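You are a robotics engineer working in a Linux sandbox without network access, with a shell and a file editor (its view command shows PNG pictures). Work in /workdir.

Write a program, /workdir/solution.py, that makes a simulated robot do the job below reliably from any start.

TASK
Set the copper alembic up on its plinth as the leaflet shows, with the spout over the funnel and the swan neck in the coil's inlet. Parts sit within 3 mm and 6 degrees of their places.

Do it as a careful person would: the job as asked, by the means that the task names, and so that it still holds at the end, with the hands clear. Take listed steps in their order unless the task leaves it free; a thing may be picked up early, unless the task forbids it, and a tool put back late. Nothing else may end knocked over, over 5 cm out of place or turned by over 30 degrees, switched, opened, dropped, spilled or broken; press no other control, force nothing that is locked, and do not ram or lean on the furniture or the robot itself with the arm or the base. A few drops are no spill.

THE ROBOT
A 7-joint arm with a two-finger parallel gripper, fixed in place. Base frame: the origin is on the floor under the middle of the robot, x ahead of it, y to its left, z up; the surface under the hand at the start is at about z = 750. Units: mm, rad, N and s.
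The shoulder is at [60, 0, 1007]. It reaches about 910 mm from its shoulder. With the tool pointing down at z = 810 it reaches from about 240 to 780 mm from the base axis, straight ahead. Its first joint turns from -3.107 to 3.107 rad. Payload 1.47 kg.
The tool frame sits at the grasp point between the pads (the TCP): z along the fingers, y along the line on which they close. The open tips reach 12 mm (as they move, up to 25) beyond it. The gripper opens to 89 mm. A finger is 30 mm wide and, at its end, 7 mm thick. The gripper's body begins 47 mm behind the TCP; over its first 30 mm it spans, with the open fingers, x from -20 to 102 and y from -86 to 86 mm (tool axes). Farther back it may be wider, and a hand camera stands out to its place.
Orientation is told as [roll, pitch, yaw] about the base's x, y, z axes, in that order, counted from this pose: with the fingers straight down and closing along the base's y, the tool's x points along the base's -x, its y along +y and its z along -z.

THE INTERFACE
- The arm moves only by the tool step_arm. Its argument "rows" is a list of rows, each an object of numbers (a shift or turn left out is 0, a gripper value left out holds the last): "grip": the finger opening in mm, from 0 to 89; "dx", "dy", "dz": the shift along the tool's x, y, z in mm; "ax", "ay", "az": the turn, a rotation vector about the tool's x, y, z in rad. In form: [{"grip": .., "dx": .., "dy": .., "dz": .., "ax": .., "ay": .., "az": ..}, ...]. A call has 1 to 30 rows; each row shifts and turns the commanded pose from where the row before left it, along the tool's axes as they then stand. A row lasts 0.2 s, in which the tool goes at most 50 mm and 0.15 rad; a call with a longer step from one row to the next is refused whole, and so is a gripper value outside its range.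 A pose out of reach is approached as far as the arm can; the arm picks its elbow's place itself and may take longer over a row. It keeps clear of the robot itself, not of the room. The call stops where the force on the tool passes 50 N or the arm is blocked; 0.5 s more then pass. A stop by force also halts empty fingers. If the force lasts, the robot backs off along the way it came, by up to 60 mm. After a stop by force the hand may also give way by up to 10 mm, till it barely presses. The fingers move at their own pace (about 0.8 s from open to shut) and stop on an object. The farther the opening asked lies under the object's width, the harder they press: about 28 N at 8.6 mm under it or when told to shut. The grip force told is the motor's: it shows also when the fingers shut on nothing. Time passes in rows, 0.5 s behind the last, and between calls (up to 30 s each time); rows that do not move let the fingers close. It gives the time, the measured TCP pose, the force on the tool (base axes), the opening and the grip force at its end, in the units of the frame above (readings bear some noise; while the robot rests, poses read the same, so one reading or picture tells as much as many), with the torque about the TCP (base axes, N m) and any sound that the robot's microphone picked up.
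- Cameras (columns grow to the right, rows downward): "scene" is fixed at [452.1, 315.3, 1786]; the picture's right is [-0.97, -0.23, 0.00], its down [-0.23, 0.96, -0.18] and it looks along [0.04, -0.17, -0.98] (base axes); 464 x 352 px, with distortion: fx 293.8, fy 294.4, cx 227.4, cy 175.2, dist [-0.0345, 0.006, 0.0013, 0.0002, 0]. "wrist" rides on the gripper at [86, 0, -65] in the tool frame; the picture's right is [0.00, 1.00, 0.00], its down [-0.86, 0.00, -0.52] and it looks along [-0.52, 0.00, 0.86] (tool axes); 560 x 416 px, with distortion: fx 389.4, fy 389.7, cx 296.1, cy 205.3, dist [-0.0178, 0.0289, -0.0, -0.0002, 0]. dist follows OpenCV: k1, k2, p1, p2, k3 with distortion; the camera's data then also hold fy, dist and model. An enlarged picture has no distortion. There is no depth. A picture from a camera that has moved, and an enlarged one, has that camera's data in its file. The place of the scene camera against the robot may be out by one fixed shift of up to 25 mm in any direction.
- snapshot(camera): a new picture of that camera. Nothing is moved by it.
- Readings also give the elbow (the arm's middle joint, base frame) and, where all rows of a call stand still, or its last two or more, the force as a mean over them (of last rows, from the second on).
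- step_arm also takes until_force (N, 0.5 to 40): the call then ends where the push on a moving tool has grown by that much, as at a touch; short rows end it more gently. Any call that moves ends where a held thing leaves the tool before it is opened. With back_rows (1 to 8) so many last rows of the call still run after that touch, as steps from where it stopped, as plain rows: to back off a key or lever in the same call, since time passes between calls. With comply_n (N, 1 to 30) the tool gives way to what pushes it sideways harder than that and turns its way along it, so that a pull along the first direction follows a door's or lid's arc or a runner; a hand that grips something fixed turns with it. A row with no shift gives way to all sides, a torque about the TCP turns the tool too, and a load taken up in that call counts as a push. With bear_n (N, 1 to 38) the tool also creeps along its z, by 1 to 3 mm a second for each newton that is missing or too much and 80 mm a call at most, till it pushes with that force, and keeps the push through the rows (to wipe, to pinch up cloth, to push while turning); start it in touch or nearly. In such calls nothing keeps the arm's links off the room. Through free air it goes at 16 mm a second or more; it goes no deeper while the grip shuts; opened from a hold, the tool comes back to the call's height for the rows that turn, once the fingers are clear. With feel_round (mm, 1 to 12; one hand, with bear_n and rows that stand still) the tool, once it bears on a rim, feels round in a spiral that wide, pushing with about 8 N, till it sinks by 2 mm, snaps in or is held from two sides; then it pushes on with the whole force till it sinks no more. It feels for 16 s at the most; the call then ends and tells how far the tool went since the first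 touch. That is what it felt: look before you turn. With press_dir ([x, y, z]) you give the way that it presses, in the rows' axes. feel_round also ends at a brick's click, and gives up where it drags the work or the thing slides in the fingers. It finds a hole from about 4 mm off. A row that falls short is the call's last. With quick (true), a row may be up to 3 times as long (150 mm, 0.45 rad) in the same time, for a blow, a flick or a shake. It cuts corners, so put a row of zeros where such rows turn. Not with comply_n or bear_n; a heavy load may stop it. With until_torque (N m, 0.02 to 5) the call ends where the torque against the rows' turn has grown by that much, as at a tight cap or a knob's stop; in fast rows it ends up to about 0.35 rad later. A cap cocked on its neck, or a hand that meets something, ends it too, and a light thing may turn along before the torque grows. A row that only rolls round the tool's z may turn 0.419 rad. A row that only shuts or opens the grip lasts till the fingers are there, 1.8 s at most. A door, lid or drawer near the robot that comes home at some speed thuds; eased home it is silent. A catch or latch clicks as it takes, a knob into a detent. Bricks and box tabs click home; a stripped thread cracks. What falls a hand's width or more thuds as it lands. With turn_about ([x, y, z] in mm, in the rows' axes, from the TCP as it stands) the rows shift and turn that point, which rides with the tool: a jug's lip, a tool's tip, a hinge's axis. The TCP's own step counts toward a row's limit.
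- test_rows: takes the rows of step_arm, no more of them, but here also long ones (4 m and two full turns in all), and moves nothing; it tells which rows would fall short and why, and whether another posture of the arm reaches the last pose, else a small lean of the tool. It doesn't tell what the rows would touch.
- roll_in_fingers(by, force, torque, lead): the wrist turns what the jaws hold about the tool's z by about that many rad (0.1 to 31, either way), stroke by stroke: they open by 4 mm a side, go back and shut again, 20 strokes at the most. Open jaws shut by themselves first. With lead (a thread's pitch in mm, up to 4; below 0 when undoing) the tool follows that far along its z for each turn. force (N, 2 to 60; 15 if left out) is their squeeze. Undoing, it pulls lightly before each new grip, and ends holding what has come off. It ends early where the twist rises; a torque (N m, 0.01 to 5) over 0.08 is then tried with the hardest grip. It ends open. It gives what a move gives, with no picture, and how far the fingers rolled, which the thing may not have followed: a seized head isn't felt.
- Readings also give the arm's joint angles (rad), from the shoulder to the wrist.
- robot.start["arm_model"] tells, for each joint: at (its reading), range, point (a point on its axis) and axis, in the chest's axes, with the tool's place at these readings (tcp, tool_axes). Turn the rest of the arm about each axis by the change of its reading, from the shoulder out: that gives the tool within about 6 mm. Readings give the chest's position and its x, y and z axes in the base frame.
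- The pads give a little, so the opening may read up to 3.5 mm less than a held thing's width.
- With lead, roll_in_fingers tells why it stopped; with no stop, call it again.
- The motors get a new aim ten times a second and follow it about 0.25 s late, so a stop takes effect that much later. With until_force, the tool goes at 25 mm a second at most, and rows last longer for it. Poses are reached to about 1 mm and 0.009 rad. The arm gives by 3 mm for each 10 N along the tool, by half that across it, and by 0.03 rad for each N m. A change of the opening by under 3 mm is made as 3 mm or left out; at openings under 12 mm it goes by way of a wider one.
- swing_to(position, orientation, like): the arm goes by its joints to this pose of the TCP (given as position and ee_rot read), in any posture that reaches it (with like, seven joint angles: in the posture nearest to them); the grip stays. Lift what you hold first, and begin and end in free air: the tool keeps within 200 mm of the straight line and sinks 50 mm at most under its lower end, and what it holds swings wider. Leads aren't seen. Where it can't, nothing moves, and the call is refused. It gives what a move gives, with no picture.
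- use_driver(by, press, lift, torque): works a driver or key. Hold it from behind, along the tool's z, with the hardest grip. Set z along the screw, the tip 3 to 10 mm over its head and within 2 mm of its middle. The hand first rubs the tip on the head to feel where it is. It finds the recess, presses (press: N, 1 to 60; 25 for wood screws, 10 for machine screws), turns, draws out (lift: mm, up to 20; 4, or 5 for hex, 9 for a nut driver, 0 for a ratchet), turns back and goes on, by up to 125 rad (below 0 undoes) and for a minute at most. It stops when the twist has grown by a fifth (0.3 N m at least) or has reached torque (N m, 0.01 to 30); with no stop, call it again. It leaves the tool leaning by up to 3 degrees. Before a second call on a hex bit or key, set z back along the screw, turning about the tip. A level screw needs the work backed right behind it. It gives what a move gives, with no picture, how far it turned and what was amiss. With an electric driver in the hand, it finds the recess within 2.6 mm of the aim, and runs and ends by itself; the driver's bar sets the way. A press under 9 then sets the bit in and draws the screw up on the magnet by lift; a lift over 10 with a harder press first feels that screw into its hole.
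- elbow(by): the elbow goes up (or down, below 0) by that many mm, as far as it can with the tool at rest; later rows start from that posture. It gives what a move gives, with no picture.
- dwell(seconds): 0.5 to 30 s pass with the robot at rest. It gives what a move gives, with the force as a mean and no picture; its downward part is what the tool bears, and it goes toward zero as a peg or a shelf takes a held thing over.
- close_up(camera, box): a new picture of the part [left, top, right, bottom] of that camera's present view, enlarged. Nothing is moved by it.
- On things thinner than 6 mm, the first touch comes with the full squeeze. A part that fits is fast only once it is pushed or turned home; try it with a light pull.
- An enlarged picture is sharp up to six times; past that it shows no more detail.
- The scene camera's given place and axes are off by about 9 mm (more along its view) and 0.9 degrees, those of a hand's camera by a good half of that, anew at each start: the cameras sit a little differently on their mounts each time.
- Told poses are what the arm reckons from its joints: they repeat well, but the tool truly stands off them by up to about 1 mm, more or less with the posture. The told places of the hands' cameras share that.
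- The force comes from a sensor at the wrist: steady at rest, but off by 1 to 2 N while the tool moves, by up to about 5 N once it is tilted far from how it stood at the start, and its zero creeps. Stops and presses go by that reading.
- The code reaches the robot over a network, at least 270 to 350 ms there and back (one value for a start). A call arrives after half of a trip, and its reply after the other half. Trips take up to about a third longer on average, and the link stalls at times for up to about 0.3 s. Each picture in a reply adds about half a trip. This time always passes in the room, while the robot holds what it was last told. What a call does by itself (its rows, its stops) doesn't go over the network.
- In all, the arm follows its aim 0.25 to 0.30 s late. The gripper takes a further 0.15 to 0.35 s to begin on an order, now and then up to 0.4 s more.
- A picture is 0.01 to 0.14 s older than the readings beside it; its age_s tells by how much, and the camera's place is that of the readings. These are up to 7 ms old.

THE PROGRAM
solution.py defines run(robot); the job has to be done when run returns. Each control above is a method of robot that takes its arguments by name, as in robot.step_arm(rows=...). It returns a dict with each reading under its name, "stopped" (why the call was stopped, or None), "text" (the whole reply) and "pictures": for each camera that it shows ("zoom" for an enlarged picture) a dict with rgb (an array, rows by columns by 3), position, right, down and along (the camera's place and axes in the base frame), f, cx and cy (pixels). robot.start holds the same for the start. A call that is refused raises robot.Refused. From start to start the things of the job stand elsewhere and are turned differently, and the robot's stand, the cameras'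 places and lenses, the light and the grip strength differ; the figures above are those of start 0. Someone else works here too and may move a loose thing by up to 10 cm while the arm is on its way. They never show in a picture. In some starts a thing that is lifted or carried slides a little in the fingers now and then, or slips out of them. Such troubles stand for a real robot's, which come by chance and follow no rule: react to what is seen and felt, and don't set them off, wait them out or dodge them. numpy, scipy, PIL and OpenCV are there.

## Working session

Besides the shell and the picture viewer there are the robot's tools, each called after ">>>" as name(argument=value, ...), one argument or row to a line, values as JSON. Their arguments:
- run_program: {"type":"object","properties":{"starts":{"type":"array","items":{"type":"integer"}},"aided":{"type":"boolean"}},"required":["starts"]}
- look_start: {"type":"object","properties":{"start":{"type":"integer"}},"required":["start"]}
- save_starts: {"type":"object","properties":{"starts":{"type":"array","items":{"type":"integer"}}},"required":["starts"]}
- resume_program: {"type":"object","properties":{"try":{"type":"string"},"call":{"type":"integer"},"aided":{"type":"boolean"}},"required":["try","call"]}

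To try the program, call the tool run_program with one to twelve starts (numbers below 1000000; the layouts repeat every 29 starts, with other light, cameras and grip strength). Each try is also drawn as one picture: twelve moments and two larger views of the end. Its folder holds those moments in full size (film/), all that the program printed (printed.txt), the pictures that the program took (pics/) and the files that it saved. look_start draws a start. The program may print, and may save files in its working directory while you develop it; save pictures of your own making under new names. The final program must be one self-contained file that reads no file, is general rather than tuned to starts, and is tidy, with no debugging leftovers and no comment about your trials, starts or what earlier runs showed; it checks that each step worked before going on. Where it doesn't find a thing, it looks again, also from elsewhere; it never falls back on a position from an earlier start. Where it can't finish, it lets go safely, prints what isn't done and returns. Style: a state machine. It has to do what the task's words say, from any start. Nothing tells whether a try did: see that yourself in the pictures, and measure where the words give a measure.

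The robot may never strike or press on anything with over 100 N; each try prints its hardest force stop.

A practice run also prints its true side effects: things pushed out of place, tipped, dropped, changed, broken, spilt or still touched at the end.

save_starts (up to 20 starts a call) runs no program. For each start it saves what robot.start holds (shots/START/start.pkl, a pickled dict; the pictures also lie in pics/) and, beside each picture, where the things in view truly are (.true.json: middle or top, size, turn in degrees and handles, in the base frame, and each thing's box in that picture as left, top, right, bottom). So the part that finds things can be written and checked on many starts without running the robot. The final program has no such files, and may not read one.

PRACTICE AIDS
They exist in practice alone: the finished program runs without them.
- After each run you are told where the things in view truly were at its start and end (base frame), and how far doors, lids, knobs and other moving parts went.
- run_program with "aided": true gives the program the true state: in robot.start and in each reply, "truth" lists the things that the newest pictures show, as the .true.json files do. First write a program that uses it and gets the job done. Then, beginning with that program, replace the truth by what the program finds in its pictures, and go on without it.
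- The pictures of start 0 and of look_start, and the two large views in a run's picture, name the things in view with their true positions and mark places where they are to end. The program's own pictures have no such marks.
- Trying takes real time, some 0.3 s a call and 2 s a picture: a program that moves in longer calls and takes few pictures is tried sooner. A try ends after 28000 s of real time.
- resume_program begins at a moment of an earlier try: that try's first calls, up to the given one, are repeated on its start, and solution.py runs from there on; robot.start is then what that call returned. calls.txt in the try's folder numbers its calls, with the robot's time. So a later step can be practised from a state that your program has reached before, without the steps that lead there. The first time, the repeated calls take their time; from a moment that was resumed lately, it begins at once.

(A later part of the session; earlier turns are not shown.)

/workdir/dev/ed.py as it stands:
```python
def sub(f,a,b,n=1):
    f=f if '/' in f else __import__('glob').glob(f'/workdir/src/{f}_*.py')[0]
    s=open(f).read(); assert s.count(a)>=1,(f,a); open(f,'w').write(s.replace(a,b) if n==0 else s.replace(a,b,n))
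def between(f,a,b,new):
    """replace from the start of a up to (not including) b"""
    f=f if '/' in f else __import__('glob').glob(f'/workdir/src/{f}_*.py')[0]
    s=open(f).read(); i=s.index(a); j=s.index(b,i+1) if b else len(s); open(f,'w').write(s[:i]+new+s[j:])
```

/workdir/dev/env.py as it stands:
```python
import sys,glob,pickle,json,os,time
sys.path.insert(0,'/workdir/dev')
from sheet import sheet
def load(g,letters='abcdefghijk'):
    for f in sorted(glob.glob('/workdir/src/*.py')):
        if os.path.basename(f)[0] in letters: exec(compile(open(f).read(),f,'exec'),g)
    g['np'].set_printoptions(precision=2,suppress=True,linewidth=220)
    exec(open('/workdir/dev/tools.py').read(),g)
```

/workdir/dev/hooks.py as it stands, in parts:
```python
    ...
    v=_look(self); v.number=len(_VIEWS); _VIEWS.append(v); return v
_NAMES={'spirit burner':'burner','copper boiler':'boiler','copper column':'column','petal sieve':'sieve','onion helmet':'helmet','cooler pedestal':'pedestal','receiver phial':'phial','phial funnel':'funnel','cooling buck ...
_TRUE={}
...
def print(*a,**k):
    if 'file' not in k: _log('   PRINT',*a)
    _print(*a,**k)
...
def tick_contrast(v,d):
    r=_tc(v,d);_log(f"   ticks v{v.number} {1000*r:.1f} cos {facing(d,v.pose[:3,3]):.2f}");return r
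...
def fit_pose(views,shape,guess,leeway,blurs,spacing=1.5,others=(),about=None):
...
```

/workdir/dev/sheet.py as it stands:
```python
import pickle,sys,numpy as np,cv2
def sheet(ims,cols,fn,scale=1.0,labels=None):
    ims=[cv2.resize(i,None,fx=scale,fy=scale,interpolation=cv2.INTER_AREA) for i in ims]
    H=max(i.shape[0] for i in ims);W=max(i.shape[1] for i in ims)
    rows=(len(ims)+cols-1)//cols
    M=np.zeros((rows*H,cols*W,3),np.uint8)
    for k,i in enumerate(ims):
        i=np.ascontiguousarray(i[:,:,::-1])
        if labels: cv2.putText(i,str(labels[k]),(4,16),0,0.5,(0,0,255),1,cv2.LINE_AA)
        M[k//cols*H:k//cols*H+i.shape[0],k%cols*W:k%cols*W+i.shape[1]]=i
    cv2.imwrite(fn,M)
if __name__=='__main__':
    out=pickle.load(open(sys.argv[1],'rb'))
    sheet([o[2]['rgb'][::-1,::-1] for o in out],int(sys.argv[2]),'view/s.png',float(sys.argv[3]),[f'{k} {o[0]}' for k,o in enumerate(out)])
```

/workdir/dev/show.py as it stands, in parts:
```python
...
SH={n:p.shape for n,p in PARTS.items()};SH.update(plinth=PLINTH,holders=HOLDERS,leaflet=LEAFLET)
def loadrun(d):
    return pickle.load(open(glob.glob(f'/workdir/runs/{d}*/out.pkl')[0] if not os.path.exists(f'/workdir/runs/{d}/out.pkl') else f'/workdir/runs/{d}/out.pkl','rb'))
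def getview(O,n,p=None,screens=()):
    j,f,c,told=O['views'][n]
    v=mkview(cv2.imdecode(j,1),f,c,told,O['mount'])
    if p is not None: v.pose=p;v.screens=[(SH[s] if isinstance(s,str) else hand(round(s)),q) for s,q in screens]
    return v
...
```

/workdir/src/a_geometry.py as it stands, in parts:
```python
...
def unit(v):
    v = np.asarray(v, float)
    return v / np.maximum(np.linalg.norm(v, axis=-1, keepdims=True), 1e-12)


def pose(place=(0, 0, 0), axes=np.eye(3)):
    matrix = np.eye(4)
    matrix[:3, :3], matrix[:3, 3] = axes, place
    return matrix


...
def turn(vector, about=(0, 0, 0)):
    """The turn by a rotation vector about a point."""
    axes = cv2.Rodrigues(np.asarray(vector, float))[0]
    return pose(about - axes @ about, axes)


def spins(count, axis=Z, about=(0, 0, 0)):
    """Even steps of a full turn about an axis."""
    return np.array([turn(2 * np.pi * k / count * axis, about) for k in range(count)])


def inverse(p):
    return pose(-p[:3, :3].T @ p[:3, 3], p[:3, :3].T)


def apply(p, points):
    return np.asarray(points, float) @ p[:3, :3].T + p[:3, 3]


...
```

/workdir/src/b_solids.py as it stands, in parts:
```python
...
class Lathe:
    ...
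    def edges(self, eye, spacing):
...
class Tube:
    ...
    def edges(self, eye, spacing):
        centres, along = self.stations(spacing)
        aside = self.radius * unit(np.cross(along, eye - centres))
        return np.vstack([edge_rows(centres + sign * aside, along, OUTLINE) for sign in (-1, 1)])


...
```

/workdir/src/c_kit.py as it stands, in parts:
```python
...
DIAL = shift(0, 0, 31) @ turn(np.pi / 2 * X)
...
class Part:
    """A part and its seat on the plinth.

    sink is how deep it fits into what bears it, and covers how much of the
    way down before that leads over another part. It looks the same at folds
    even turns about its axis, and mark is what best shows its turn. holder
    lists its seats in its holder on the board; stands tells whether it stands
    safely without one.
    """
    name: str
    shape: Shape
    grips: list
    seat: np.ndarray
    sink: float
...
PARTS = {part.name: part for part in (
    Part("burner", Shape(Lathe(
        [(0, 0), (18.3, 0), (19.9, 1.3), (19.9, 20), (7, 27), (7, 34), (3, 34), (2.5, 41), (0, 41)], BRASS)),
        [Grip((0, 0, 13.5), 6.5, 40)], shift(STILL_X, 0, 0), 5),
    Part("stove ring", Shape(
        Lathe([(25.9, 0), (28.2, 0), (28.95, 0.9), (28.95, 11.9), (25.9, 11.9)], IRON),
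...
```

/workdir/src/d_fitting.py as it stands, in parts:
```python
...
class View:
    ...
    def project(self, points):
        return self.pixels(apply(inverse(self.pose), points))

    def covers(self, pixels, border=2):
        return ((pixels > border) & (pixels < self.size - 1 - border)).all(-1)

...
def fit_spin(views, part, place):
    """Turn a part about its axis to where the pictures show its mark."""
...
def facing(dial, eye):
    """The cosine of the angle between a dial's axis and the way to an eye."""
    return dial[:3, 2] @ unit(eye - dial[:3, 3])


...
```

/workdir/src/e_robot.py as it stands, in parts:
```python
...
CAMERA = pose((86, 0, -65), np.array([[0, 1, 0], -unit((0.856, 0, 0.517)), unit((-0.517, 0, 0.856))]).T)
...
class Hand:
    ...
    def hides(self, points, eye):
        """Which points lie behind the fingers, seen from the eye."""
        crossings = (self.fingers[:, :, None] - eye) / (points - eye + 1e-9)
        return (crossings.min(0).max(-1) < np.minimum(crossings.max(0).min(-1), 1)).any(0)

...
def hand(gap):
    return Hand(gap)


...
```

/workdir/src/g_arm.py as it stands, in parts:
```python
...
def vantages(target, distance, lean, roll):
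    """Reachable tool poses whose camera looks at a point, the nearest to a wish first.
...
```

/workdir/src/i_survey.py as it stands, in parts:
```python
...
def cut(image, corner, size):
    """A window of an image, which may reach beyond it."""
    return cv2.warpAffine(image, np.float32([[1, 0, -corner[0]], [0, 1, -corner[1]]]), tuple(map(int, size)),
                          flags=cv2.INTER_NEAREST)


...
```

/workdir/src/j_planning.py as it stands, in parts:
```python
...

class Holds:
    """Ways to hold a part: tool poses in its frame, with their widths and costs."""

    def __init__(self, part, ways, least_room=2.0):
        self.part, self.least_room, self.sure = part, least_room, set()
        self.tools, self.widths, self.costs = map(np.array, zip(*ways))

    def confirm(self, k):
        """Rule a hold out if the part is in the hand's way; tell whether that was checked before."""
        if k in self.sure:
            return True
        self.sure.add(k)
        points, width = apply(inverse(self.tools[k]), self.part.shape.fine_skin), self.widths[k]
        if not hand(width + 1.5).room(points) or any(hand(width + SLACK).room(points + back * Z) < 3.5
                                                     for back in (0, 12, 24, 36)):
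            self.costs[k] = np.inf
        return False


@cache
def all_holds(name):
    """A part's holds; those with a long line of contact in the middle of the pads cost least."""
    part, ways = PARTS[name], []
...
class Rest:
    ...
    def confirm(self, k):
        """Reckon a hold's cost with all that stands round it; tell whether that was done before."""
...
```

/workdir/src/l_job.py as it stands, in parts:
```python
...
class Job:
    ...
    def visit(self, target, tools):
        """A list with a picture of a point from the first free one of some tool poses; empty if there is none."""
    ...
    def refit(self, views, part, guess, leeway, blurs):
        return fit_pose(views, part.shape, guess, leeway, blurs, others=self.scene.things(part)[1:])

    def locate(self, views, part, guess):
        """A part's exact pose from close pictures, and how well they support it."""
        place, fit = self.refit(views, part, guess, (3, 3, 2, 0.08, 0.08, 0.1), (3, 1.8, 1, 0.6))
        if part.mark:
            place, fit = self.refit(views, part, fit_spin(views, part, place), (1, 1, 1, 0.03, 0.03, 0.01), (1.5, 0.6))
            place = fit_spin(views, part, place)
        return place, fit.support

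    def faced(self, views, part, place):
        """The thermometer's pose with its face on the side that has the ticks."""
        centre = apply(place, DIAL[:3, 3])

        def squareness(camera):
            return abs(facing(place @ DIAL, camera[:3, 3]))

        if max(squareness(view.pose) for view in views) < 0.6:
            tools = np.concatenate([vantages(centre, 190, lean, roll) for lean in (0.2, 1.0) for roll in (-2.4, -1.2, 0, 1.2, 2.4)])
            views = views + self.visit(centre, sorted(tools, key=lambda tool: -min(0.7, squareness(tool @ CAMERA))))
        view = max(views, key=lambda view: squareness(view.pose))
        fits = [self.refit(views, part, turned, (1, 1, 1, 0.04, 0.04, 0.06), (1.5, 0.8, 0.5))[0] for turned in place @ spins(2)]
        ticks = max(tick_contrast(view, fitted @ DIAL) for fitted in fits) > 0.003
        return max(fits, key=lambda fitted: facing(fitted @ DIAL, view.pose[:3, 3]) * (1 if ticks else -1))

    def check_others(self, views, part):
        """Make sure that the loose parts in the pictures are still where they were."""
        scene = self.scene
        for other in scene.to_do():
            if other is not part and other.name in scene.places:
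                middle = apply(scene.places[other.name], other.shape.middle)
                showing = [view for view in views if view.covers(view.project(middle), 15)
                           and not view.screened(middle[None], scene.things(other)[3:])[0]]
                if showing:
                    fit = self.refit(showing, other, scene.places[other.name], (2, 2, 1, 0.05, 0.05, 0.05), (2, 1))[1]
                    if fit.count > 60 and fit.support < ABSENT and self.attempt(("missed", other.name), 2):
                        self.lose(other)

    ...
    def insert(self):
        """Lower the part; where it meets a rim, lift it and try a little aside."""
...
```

```bash
cd /workdir && sed -n 1,72p runs/017_start1/log.txt | cut -c1-230
```

```text
   0.0 #0 FIND_PLINTH 
   5.9 #3 SURVEY 
  47.6 #30    swing 2.3s move 0.22 dq[-0.22  0.    0.23 -0.   -0.02  0.    0.01] e[-0.75  0.63  0.36] None
  47.6 #31    fit0 leaflet         leaflet     v[7, 8, 9, 10, 11, 12, 13, 14] sup 0.77 n 1669 d[2.28 2.93 0.  ] r[0.04 0.01 0.23]
  47.6 #31    found [7, 8, 9, 10, 11, 12, 13, 14] [('burner', 0.7, ''), ('stove ring', 0.57, ''), ('boiler', 0.75, ''), ('column', 0.7, ''), ('sieve', 0.78, ''), ('helmet', 0.68, ''), ('pedestal', 0.82, ''), ('phial', 0.53, ''), (
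  47.6 #31    mount [ 3.84  4.25 -8.56] plinth [553.54  -0.3  772.69] missing [] {}
  47.6 #31 INSPECT burner
  84.7 #35    fit1 locate          burner      v[15, 16] sup 0.75 n  509 d[-0.24  0.19  0.26] r[ 0.03  0.44 -0.  ]
  84.7 #35    fit2 check_others    column      v[16] sup 0.71 n  372 d[ 0.13  0.36 -0.52] r[-0.44 -0.9   0.  ]
  84.7 #35    plan cost 4.2 w40 lean 0>0 src[650.61 127.02 758.55] tilt 0 dst[553.54  89.7  772.66] tcp[ 0.    0.   34.39]
  84.7 #35    seen truth[651. 127. 779.] y150.0 t0 err[-0.41  0.08  0.05] myyaw-90 mytilt0
  84.7 #35 GRASP burner
  90.4 #38    fit3 grasp           burner      v[17] sup 0.77 n  264 d[-0.09 -0.18 -0.01] r[ 0.03  0.07 -0.  ]
  92.4 #39    feel touched=False left[ 0.38 -0.14  0.17] df[ 0.1  0.2 -0.2] 
  94.9 #40    feel touched=False left[ 0.49  0.05 -0.63] df[ 0.  -0.3  0.2] 
  97.0 #41    grip 0 gap 38.4 force 26.5 f[0.  0.2 0.1] dz 0.8 q[ 0.21  0.66  0.01  1.63 -0.01  0.85 -0.05]
  99.1 #43    fit4 look_at_load    burner      v[18] sup 0.77 n  193 d[-0.2   0.14 -0.45] r[ 0.05  0.1  -0.  ]
  99.1 #43 CARRY burner
 101.6 #44 INSERT burner
 101.6 #45    fit5 look_at_load    burner      v[19] sup 0.69 n  193 d[ 0.02  0.02 -0.01] r[ 0.08  0.08 -0.  ]
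 101.6 #45    fit6 group 1 v[19] sup 0.68 n  995 d[-0.76 -0.01  0.11] r0.09 sd[0.09 0.07 0.18]
 104.5 #47    fit7 look_at_load    burner      v[20] sup 0.75 n  193 d[ 0.03  0.01 -0.02] r[ 0.    0.05 -0.  ]
 104.5 #47    fit8 group 1 v[19, 20] sup 0.69 n 1759 d[ 0.   -0.01 -0.01] r0.02 sd[0.07 0.05 0.15]
 113.1 #52    feel touched=True left[-0.42  0.55  3.37] df[0.2 0.1 1. ] 
 113.1 #53    fit9 look_at_load    burner      v[21] sup 0.71 n  193 d[-0.01  0.02 -0.02] r[-0.01 -0.07 -0.  ]
 113.1 #53 RELEASE burner
 115.1 #54    grip 52.0 gap 51.7 force 0.1 f[ 0.   0.2 -0.3] dz 0.0 q[ 0.18  0.34  0.    2.1  -0.01  0.72 -0.07]
 118.5 #55 CHECK burner
 118.5 #56    fit10 group 1 v[22] sup 0.59 n 1449 d[ 0.3  -0.03 -0.05] r0.02 sd[0.08 0.06 0.15]
 118.5 #56    fit11 check           burner      v[22] sup 0.67 n  263 d[-1.23  0.37  0.26] r[ 0.09 -0.07 -0.01]
 118.5 #56    placed off[-0.41 -1.2   0.26] misfit[1.19 0.26 0.37] truth[552.  91. 793.] y150.0 t0 err[ 0.03 -0.82  0.47] myyaw-90 mytilt0
 118.5 #56 INSPECT stove ring
 120.8 #57    swing 2.3s move 0.39 dq[-0.17 -0.01  0.17  0.01  0.   -0.   -0.  ] e[-0.99  0.19  0.24] None
 125.3 #60    MOVED helmet [488. 211. 789.] y105.0 t0 -> [426. 178. 789.] y109.0 t0 (last seen 118) tcp[382.7 287.8 890.4]
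 130.0 #62    fit12 locate          stove ring  v[23, 24] sup 0.68 n 2150 d[0.02 0.15 0.24] r[  0.08   0.22 -17.84]
 130.0 #62    fit13 locate          stove ring  v[23, 24] sup 0.67 n 2150 d[-0. -0. -0.] r[ 0.01  0.   -0.02]
 130.0 #62    fit14 check_others    boiler      v[23, 24] sup 0.85 n  596 d[ 0.26 -0.11  0.63] r[ 0.09 -0.29  0.  ]
 130.0 #62    fit15 check_others    helmet      v[23] sup 0.01 n  184 d[-0.09 -0.2   0.03] r[-0.12  0.1   0.  ]
 130.0 #62    PRINT The helmet is not where it was.
 130.0 #62    seen truth[400. 283. 785.] y-166.0 t0 err[-0.03 -0.17  0.02] myyaw-107 mytilt0
 130.0 #62 SEARCH stove ring
 141.5 #70    found [25, 26, 27, 28] [('helmet', 0.73, array([425.6 , 177.16, 783.01]), 'truth[426. 178. 789.] y109.0 t0 err[-0.37 -0.77 -0.41] myyaw-90 mytilt1')]
 141.5 #70 INSPECT stove ring
 149.9 #74    fit16 locate          stove ring  v[29, 30] sup 0.68 n 2151 d[-0.29  0.   -0.28] r[ 0.07 -0.02  0.22]
 149.9 #74    fit17 locate          stove ring  v[29, 30] sup 0.68 n 2153 d[-0. -0. -0.] r[-0.01  0.02 -0.02]
 149.9 #74    fit18 check_others    boiler      v[29, 30] sup 0.83 n  595 d[0.06 0.02 0.49] r[ 0.22 -0.2   0.  ]
 149.9 #74    fit19 check_others    helmet      v[29, 30] sup 0.77 n  604 d[0.17 0.03 0.08] r[ 0.11 -0.36  0.  ]
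 149.9 #74    plan cost 3.4 w58 lean 10>10 src[399.63 282.85 758.89] tilt 0 dst[553.09  89.65 772.71] tcp[-1.84  1.06 58.05]
 149.9 #74    seen truth[400. 283. 785.] y-166.0 t0 err[-0.32 -0.17 -0.26] myyaw-106 mytilt0
 149.9 #74 GRASP stove ring
 155.9 #77    fit20 grasp           stove ring  v[31] sup 0.71 n 1176 d[-0.3  -0.21 -0.14] r[-0.04  0.04 -0.12]
 155.9 #77    fit21 check_others    helmet      v[31] sup 0.82 n  216 d[-0.3  -0.19  0.16] r[ 0.05 -0.04 -0.  ]
 158.0 #78    feel touched=False left[ 0.07 -0.76 -0.43] df[ 0.2 -0.1  0.1] 
 160.5 #79    feel touched=False left[-0.18 -0.51  0.01] df[-0.2  0.1  0. ] 
 162.8 #80    grip 0 gap 58.0 force 26.5 f[-0.2  0.2  0.2] dz 0.4 q[ 0.69  0.26  0.01  2.15 -0.01  0.9  -0.06]
 164.9 #82    fit22 look_at_load    stove ring  v[32] sup 0.63 n 1084 d[ 0.18  0.54 -0.29] r[-0.06 -0.03 -0.09]
 164.9 #82 CARRY stove ring
 169.7 #83 INSERT stove ring
 169.7 #84    fit23 look_at_load    stove ring  v[33] sup 0.64 n 1085 d[ 0.01 -0.04  0.05] r[-0.04 -0.05  0.04]
 169.7 #84    fit24 group 2 v[33] sup 0.65 n 1489 d[-0.32  0.12 -0.48] r0.01 sd[0.09 0.06 0.17]
 173.3 #86    fit25 look_at_load    stove ring  v[34] sup 0.63 n 1085 d[-0.02 -0.    0.05] r[0.   0.02 0.  ]
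 173.3 #86    fit26 group 2 v[33, 34] sup 0.64 n 2270 d[-0.23 -0.05 -0.22] r0.01 sd[0.07 0.05 0.14]
 179.1 #89    feel touched=False left[ 1.24 -0.05  0.25] df[ 0.1 -0.5  0. ] 
 181.1 #90    feel touched=True left[0.29 0.11 3.9 ] df[0.1 0.2 1.1] 
 181.1 #91    fit27 look_at_load    stove ring  v[35] sup 0.63 n  967 d[ 0.01 -0.01 -0.  ] r[-0.01  0.   -0.  ]
 181.1 #91 RELEASE stove ring
 183.2 #92    grip 70.0 gap 70.0 force 0.0 f[-0.1 -0.2  0. ] dz 0.0 q[ 0.41  0.41 -0.26  1.89  0.15  1.03  0.07]
 185.7 #93 CHECK stove ring
 185.7 #94    fit28 group 2 v[36] sup 0.52 n 1556 d[-0.07 -0.    0.13] r-0.01 sd[0.1  0.07 0.16]
 185.7 #94    fit29 check           stove ring  v[36] sup 0.65 n 1031 d[-0.07 -0.15  0.14] r[ 0.15 -0.07 -0.04]
 185.7 #94    placed off[ 0.09 -0.05  0.14] misfit[0.07 0.14 0.37] truth[553.  90. 799.] y150.0 t0 err[-0.48 -0.32 -0.88] myyaw-150 mytilt0
 185.7 #94 INSPECT boiler
```

```bash
cd /workdir && cat dev/show.py | head -40; python dev/show.py 017_start1 3 0.8 f149 f150 f153 f157 f160 f161
```

```text
"""python dev/show.py RUNDIR cols scale item...   item: fN (fit N on its last view), fN:k, vN (plain view)"""
import sys; sys.path.insert(0,'/workdir/dev')
from env import *; load(globals(),'abcdefghi')
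SH={n:p.shape for n,p in PARTS.items()};SH.update(plinth=PLINTH,holders=HOLDERS,leaflet=LEAFLET)
def loadrun(d):
    return pickle.load(open(glob.glob(f'/workdir/runs/{d}*/out.pkl')[0] if not os.path.exists(f'/workdir/runs/{d}/out.pkl') else f'/workdir/runs/{d}/out.pkl','rb'))
def getview(O,n,p=None,screens=()):
    j,f,c,told=O['views'][n]
    v=mkview(cv2.imdecode(j,1),f,c,told,O['mount'])
    if p is not None: v.pose=p;v.screens=[(SH[s] if isinstance(s,str) else hand(round(s)),q) for s,q in screens]
    return v
def fitviews(O,k): return [getview(O,*x) for x in O['fits'][k]['views']]
def overlay(v,shape,place,others=(),im=None,col=(0,255,0)):
    im=np.ascontiguousarray(v.rgb.copy() if im is None else im)
    rows=visible_edges(v,shape,place,1.5,others)
    for u,w in zip(v.project(apply(place,rows[:,:3])),rows[:,6]):
        cv2.circle(im,(int(round(u[0]*8)),int(round(u[1]*8))),7,col if w>.6 else (0,160,255),-1,cv2.LINE_AA,3)
    return im
if __name__=='__main__':
    O=loadrun(sys.argv[1]);ims=[];lab=[]
    for it in sys.argv[4:]:
        if it[0]=='v': ims.append(getview(O,int(it[1:])).rgb)
        else:
            k,_,j=it[1:].partition(':');F=O['fits'][int(k)];v=fitviews(O,int(k))[int(j or -1)]
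            im=None
            for n,pl in (zip(F['name'],F['place']) if isinstance(F['name'],list) else [(F['name'],F['place'])]):
                im=overlay(v,SH[n],pl,[(SH[s],p) for s,p in F['others'] if s in SH and s!=n],im)
            ims.append(im)
        lab.append(it)
    sheet(ims,int(sys.argv[2]),'view/a.png',float(sys.argv[3]),lab)
```

View /workdir/view/a.png

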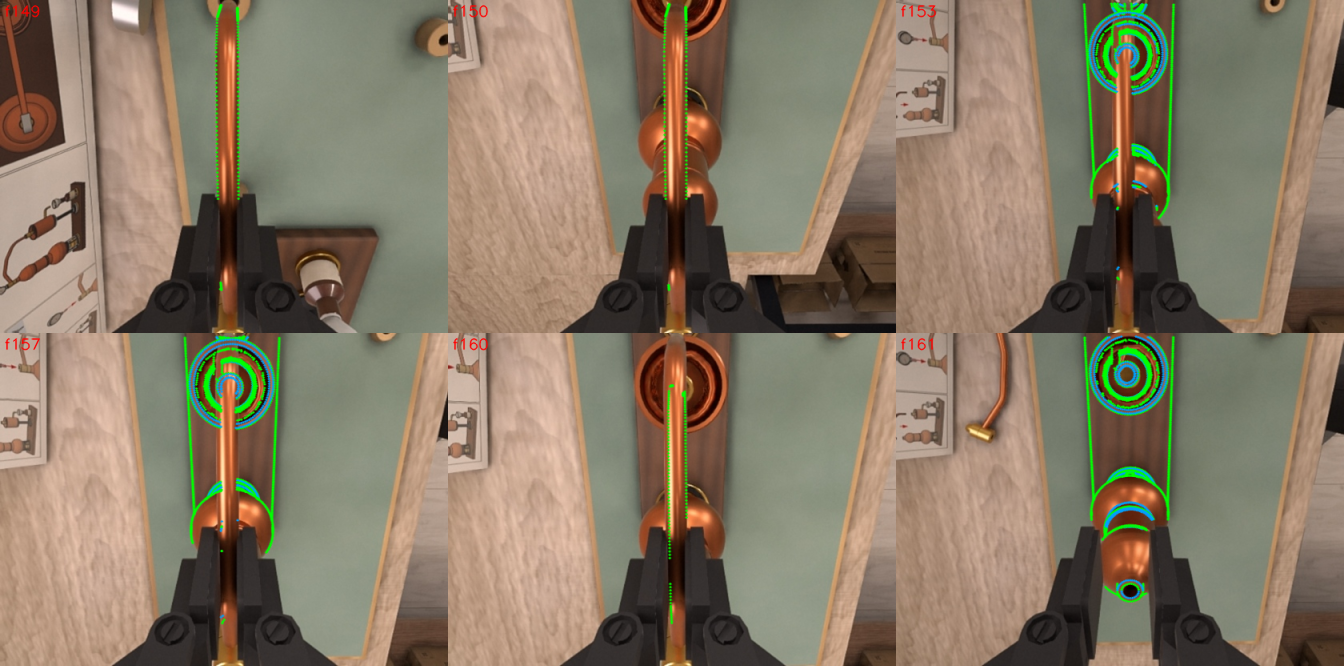

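```bash
cd /workdir && python dev/show.py 017_start1 3 0.8 v111 v112 v113 v114 v115 v116
```

```text
(no output)
```

View /workdir/view/a.png

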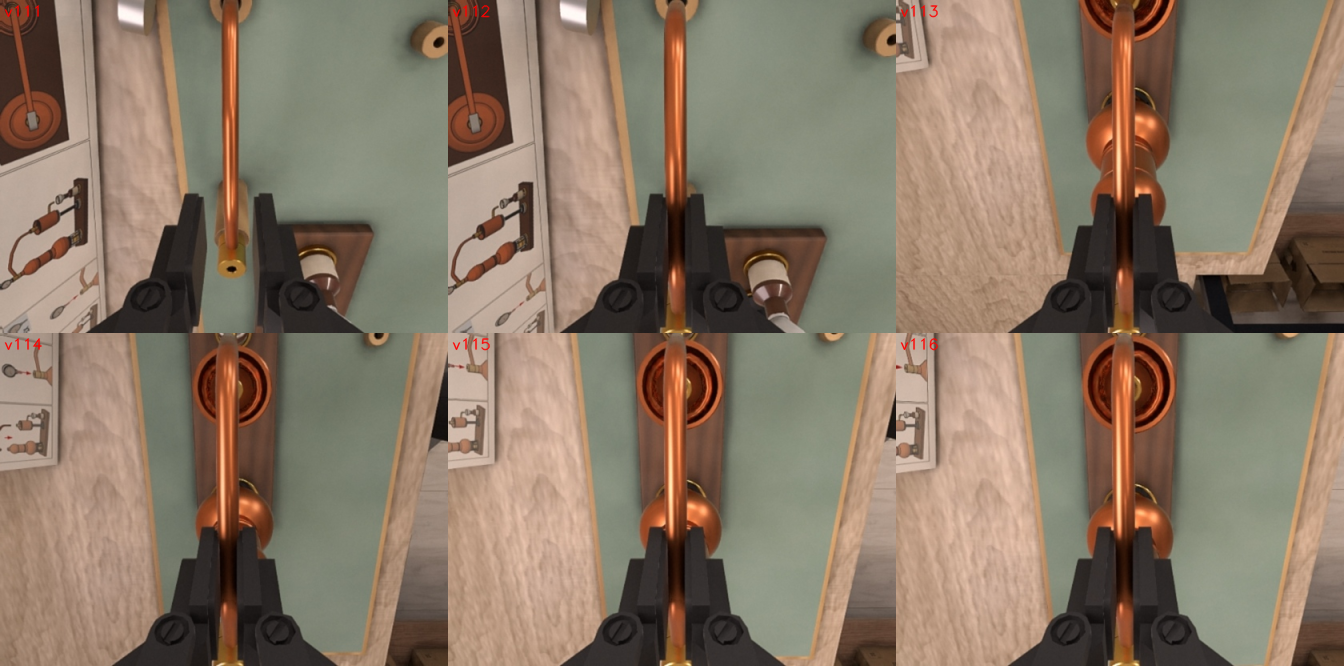

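```bash
cd /workdir && cat dev/zoom.py | head -30; python dev/zoom.py 017_start1 2 110 3 f133:0 f133:1 f134:0 f145:0
```

```text
"""python dev/zoom.py RUN cols half zoom items... : crops round the fitted thing (or round 'about' for groups), thin overlay"""
import sys
A=sys.argv[1:]; sys.argv=['x']
exec(open('/workdir/dev/show.py').read().split("if __name__")[0])
def zoomed(v,things,centre,half,z,others=()):
    c=np.round(v.project(centre)).astype(int)-half
    im=cv2.resize(cut(v.rgb,c,(2*half,2*half)),None,fx=z,fy=z,interpolation=cv2.INTER_CUBIC)
    for n,pl in things:
        rows=visible_edges(v,SH[n],pl,1.5,[(SH[s],p) for s,p in others if s in SH and s!=n])
        for u,w in zip((v.project(apply(pl,rows[:,:3]))-c+.5)*z-.5,rows[:,6]):
            cv2.circle(im,(int(round(u[0]*8)),int(round(u[1]*8))),9,(0,255,0) if w>.6 else (0,160,255),-1,cv2.LINE_AA,3)
    return im
if __name__=='__main__':
    O=loadrun(A[0]);ims=[]
    for it in A[4:]:
        k,_,j=it[1:].partition(':');F=O['fits'][int(k)];v=fitviews(O,int(k))[int(j or -1)]
        g=isinstance(F['name'],list)
        th=list(zip(F['name'],F['place'])) if g else [(F['name'],F['place'])]
        ims.append(zoomed(v,th,F['about'] if g else apply(F['place'],SH[F['name']].middle),int(A[2]),int(A[3]),F['others']))
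    sheet(ims,int(A[1]),'view/a.png',1,A[4:])
```

View /workdir/view/a.png

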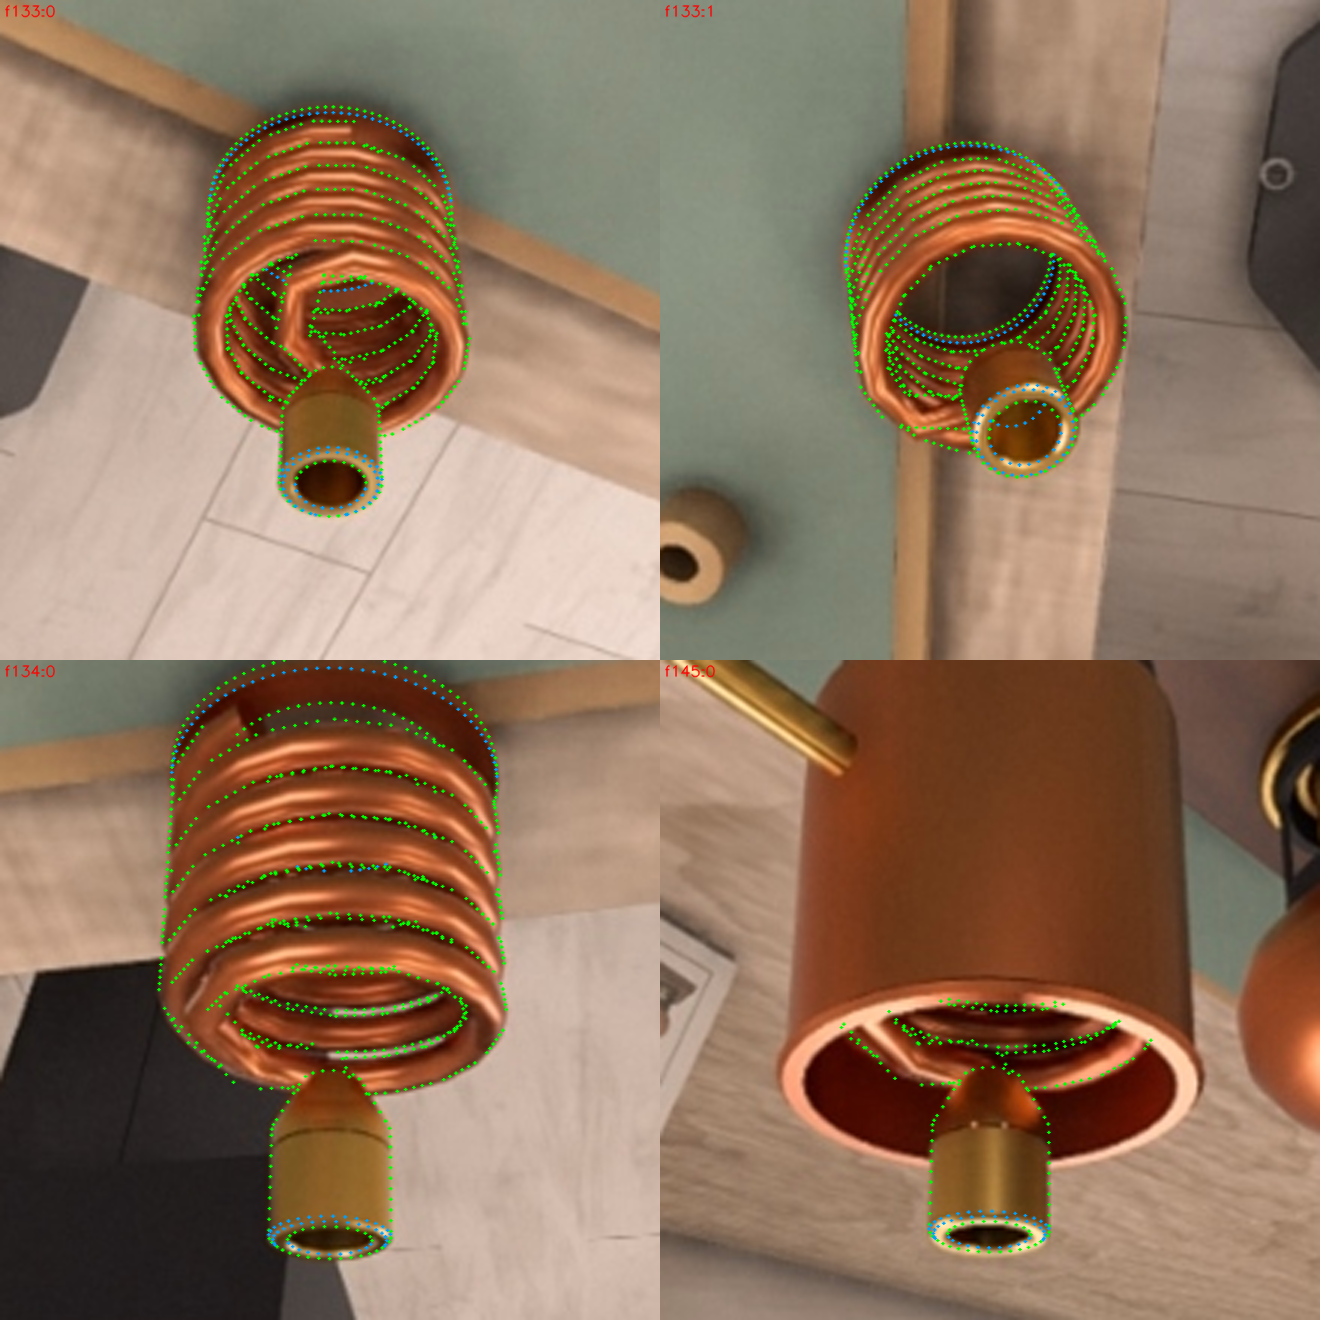

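```bash
cd /workdir && cat > dev/x3.py <<'E'
import sys
sys.argv=['x']
exec(open('/workdir/dev/zoom.py').read().split("if __name__")[0].replace("exec(open('/workdir/dev/show.py').read().split(\"","") if 0 else open('/workdir/dev/show.py').read().split("if __name__")[0])
O=loadrun('017_start1'); P=PARTS['coil']
F=O['fits'][145]; pl=F['place']; oth=[(SH[s],p) for s,p in F['others'] if s in SH]
ims=[]
for n in (117,118,119):
    v=getview(O,n)
    print(n,v.project(pl[:3,3]),facing(pl,v.pose[:3,3]))
    if v.covers(v.project(pl[:3,3]),20):
        p,f=fit_pose([v],P.shape,pl,(1,1,1,.01,.01,.01),(1.5,.6),others=oth)
        q=fit_spin([v],P,p); print(f.support,np.degrees(np.arctan2(q[1,0],q[0,0])))
        c=np.round(v.project(apply(pl,(0,0,50)))).astype(int)-60
        ims.append(cv2.resize(cut(v.rgb,c,(120,120)),None,fx=5,fy=5,interpolation=cv2.INTER_CUBIC))
sheet(ims,3,'view/a.png',1)
E
python dev/x3.py
```

```text
117 [289.57  56.05] 0.9999308987583465
0.39250850369599366 -110.36490381538556
118 [313.99 212.53] 0.8760567052654726
0.428684916323999 -150.67555482974754
119 [373.96  65.38] 0.9964380776418401
0.4500443128285468 -116.42392017085112
```

View /workdir/view/a.png

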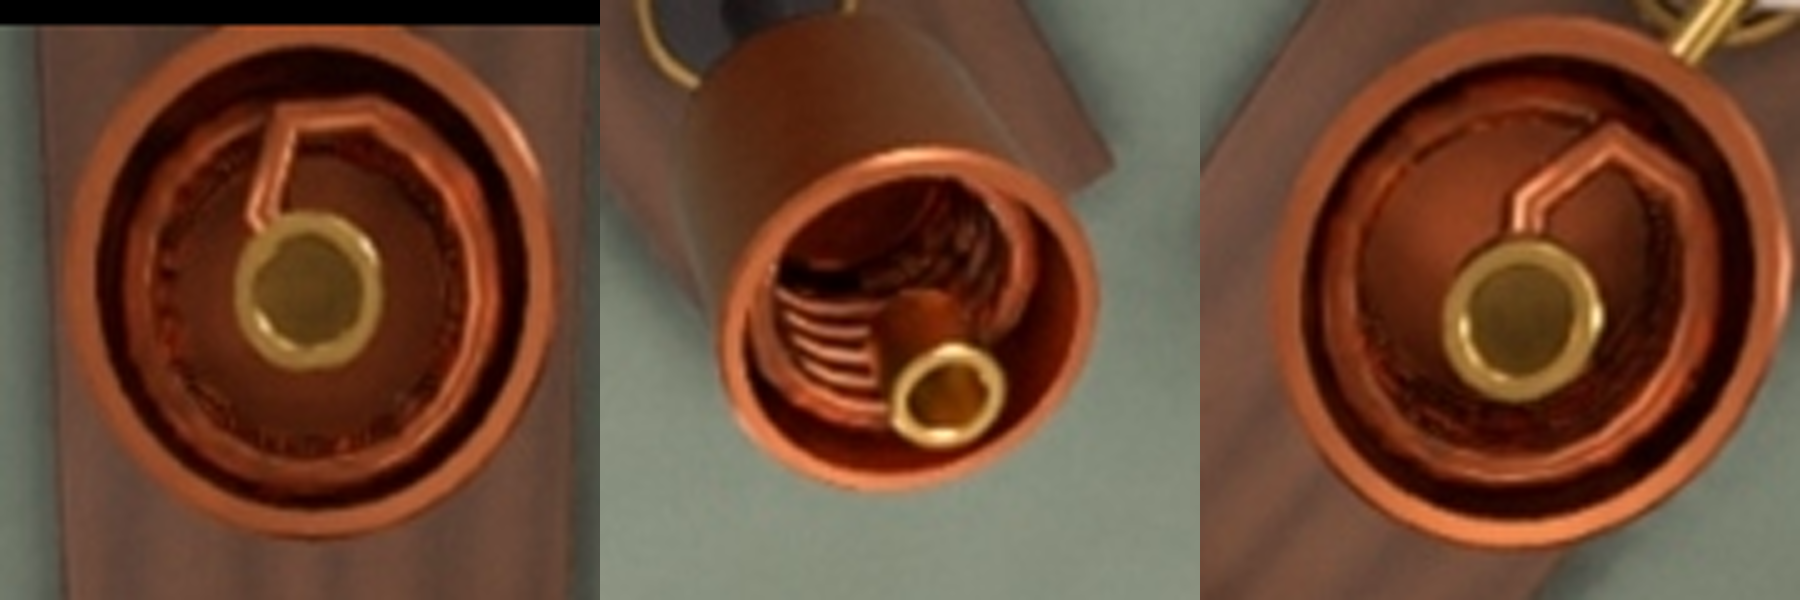

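```bash
cd /workdir && python -c "
import json;d=json.load(open('shots/14/pics/000_scene.true.json'));print(type(d));print(json.dumps(d)[:900])"; grep -n "truth\|true" runs/017_start1/printed.txt | head -3; ls runs/017_start1/pics | head -5; du -sh runs
```

```text
<class 'dict'>
{"time_s": 0.0, "things": [{"name": "spirit burner", "centre": [719.0, 176.0, 779.0], "size": [40.0, 40.0, 41.0], "yaw": -168.0, "tilt": 0, "foot_top_z": [759.0, 800.0], "box": [236, 123, 249, 136]}, {"name": "stove ring", "centre": [442.0, 401.0, 785.0], "size": [58.0, 58.0, 52.0], "yaw": -133.0, "tilt": 0, "foot_top_z": [759.0, 811.0], "box": [118, 128, 141, 152]}, {"name": "copper boiler", "centre": [556.0, 314.0, 792.0], "size": [86.0, 86.0, 67.0], "yaw": 52.0, "tilt": 0, "foot_top_z": [759.0, 826.0], "box": [161, 120, 188, 146]}, {"name": "copper column", "centre": [612.0, 438.0, 779.0], "size": [50.0, 50.0, 48.0], "yaw": -117.0, "tilt": 17, "foot_top_z": [746.0, 811.0], "box": [152, 89, 171, 108]}, {"name": "petal sieve", "centre": [412.0, 149.0, 786.0], "size": [41.0, 41.0, 55.0], "yaw": 172.0, "tilt": 0, "foot_top_z": [759.0, 814.0], "box": [172, 196, 186, 209]}, {"name": "onion 
000_scene.json
000_scene.png
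000_wrist.json
000_wrist.png
004_wrist.json
880M	runs
```

```bash
cd /workdir && cat > dev/x4.py <<'E'
import sys; sys.path.insert(0,'/workdir/dev')
from env import *; load(globals(),'abcdefghij')
import time
def info(shape, tool, width):
    eye=CAMERA[:3,3]
    rows = shape.edges(apply(tool, eye), 3.0)
    points, tangents = apply(inverse(tool), rows[:, :3]), rows[:, 3:6] @ tool[:3, :3]
    sight = apply(inverse(CAMERA), points)
    shown = (np.abs(sight[:, :2]) < sight[:, 2:] * (0.65, 0.5)).all(1) & ~hand(width).hides(points, eye)
    across = unit(np.cross(tangents, points - eye))
    slopes = np.c_[across[:, [0, 2]], np.cross(points, across)[:, 1] / shape.radius][shown]
    return np.linalg.eigvalsh(slopes.T @ slopes)[0]
rng=np.random.default_rng(0)
for n,p in PARTS.items():
    H=all_holds(n); out=[]; t=time.time()
    ks=np.argsort(H.costs+rng.random(len(H.costs))*.3)[:400]
    for k in ks:
        H.confirm(k)
        if H.costs[k]<np.inf: out.append((info(p.shape,H.tools[k],H.widths[k]),H.widths[k],apply(H.tools[k],CAMERA[:3,3])[1],apply(H.tools[k],CAMERA[:3,3])[0],H.costs[k]))
    out=np.array(out)
    print(n,len(H.costs),len(out),'%.1f ms'%((time.time()-t)/400*1e3),[(w,np.percentile(out[out[:,1]==w,0],[0,10,50,90]).round(2)) for w in np.unique(out[:,1])])
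    if n=='swan neck':
        for side in (0,1):
          for a,b in((0,5),(5,25),(25,45),(45,70),(70,200)):
            m=(abs(out[:,2])>=a)&(abs(out[:,2])<b)&((out[:,3]>68)==side)
            if m.any(): print('   ',side,a,b,m.sum(),np.percentile(out[m,0],[0,50,100]).round(3))
E
python dev/x4.py
```

```text
burner 1018 400 1.6 ms [(np.float64(40.0), array([0.  , 0.51, 1.17, 1.84]))]
stove ring 4056 400 9.4 ms [(np.float64(58.0), array([ 5.88,  8.59, 13.05, 17.1 ]))]
boiler 1009 91 0.9 ms [(np.float64(49.0), array([0.84, 2.35, 7.76, 8.92]))]
column 1034 400 2.6 ms [(np.float64(49.0), array([0.56, 2.06, 5.65, 8.56]))]
sieve 1002 400 1.6 ms [(np.float64(12.0), array([0.04, 0.08, 0.48, 2.65]))]
helmet 1908 383 2.3 ms [(np.float64(57.0), array([0.04, 0.31, 1.34, 2.9 ]))]
pedestal 1942 173 1.1 ms [(np.float64(14.0), array([1.48, 1.62, 2.61, 4.93])), (np.float64(50.0), array([0.05, 0.13, 4.55, 5.7 ]))]
phial 2048 332 1.5 ms [(np.float64(17.0), array([0.28, 0.29, 0.45, 0.54])), (np.float64(32.0), array([0.01, 0.57, 1.02, 1.78]))]
funnel 900 400 1.6 ms [(np.float64(32.0), array([0.08, 0.27, 0.92, 1.25]))]
bucket 24816 306 3.0 ms [(np.float64(56.0), array([0.68, 2.6 , 6.35, 8.71]))]
coil 24432 295 5.5 ms [(np.float64(16.0), array([0.68, 1.35, 4.37, 7.41]))]
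swan neck 25104 369 3.8 ms [(np.float64(7.6), array([0.  , 0.02, 0.17, 1.5 ]))]
    0 0 5 64 [0.   0.21 2.76]
    0 5 25 53 [0.12 1.29 4.69]
    0 25 45 44 [0.04 0.57 4.57]
    0 45 70 22 [0.12 0.15 3.19]
    1 0 5 48 [0.   0.01 0.15]
    1 5 25 38 [0.04 0.13 0.46]
    1 25 45 61 [0.04 0.15 0.37]
    1 45 70 30 [0.05 0.15 0.43]
    1 70 200 9 [0.06 0.18 0.33]
thermometer 4086 400 1.8 ms [(np.float64(12.0), array([-0.  , -0.  ,  0.09,  0.18])), (np.float64(28.0), array([0.13, 0.17, 0.27, 0.5 ]))]
```

```bash
cd /workdir && python - <<'E'
import sys; sys.path.insert(0,'dev')
from ed import *
sub('j','''class Holds:
''','''def blindness(shape, tool, width):
    """From 0 to 1, how little the hand's camera would show of the worst slide of a shape between the pads."""
    eye, rows = CAMERA[:3, 3], shape.edges(apply(tool, CAMERA[:3, 3]), 3.0)
    points = apply(inverse(tool), rows[:, :3])
    sight = apply(inverse(CAMERA), points)
    shown = (np.abs(sight[:, :2]) < sight[:, 2:] * (0.65, 0.5)).all(1) & ~hand(width).hides(points, eye)
    across = unit(np.cross(rows[:, 3:6] @ tool[:3, :3], points - eye))
    slopes = np.c_[across[:, [0, 2]], np.cross(points, across)[:, 1] / shape.radius][shown]
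    return 0.2 / (0.2 + np.linalg.eigvalsh(slopes.T @ slopes)[0])


class Holds:
''')
sub('j','''"""Rule a hold out if the part is in the hand's way; tell whether that was checked before."""''','''"""Reckon a hold's cost with the part's whole shape; tell whether that was done before."""''')
sub('j','''            self.costs[k] = np.inf
        return False


@cache''','''            self.costs[k] = np.inf
        else:
            self.costs[k] += blindness(self.part.shape, self.tools[k], width)
        return False


@cache''')
sub('c','''even turns about its axis, and mark is what best shows its turn. holder''','''even turns about its axis, and mark is what best shows its turn. holder''')
between('l','    def faced(self','    def check_others','''    def square_on(self, views, frame, cosine):
        """The picture that looks best along a frame's z axis; a new one is taken if none does so well enough."""
        def squareness(camera):
            return abs(facing(frame, camera[:3, 3]))

        if max(squareness(view.pose) for view in views) < cosine:
            tools = np.concatenate([vantages(frame[:3, 3], 190, lean, roll)
                                    for lean in (0.2, 1.0) for roll in (-2.4, -1.2, 0, 1.2, 2.4)])
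            tools = sorted(tools, key=lambda tool: -min(np.sqrt(cosine), squareness(tool @ CAMERA)))
            views = views + self.visit(frame[:3, 3], tools)
        return max(views, key=lambda view: squareness(view.pose))

    def turned(self, views, part, place):
        """A part's pose with its turn about its axis made certain."""
        if part.name == "coil":
            view = self.square_on(views, place @ pose(part.mark.middle), 0.985)
            if facing(place, view.pose[:3, 3]) < 0.9:
                self.doubtful.add(part.name)
            return self.locate([*views, view], part, fit_spin([view], part, place), spin=False)[0]
        if part.name == "thermometer":
            view = self.square_on(views, place @ DIAL, 0.6)
            fits = [self.refit([*views, view], part, turned, (1, 1, 1, 0.04, 0.04, 0.06), (1.5, 0.8, 0.5))[0]
                    for turned in place @ spins(2)]
            ticks = max(tick_contrast(view, fitted @ DIAL) for fitted in fits) > 0.003
            return max(fits, key=lambda fitted: facing(fitted @ DIAL, view.pose[:3, 3]) * (1 if ticks else -1))
        return place

''')
E
grep -n "def between" -A6 dev/ed.py; grep -n "faced" src/l_job.py
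```

```text
4:def between(f,a,b,new):
5-    """replace from the start of a up to (not including) b"""
6-    f=f if '/' in f else __import__('glob').glob(f'/workdir/src/{f}_*.py')[0]
7-    s=open(f).read(); i=s.index(a); j=s.index(b,i+1) if b else len(s); open(f,'w').write(s[:i]+new+s[j:])
303:            scene.places[part.name] = self.faced(views, part, place)
419:                scene.places[part.name] = self.faced(views, part, place)
```

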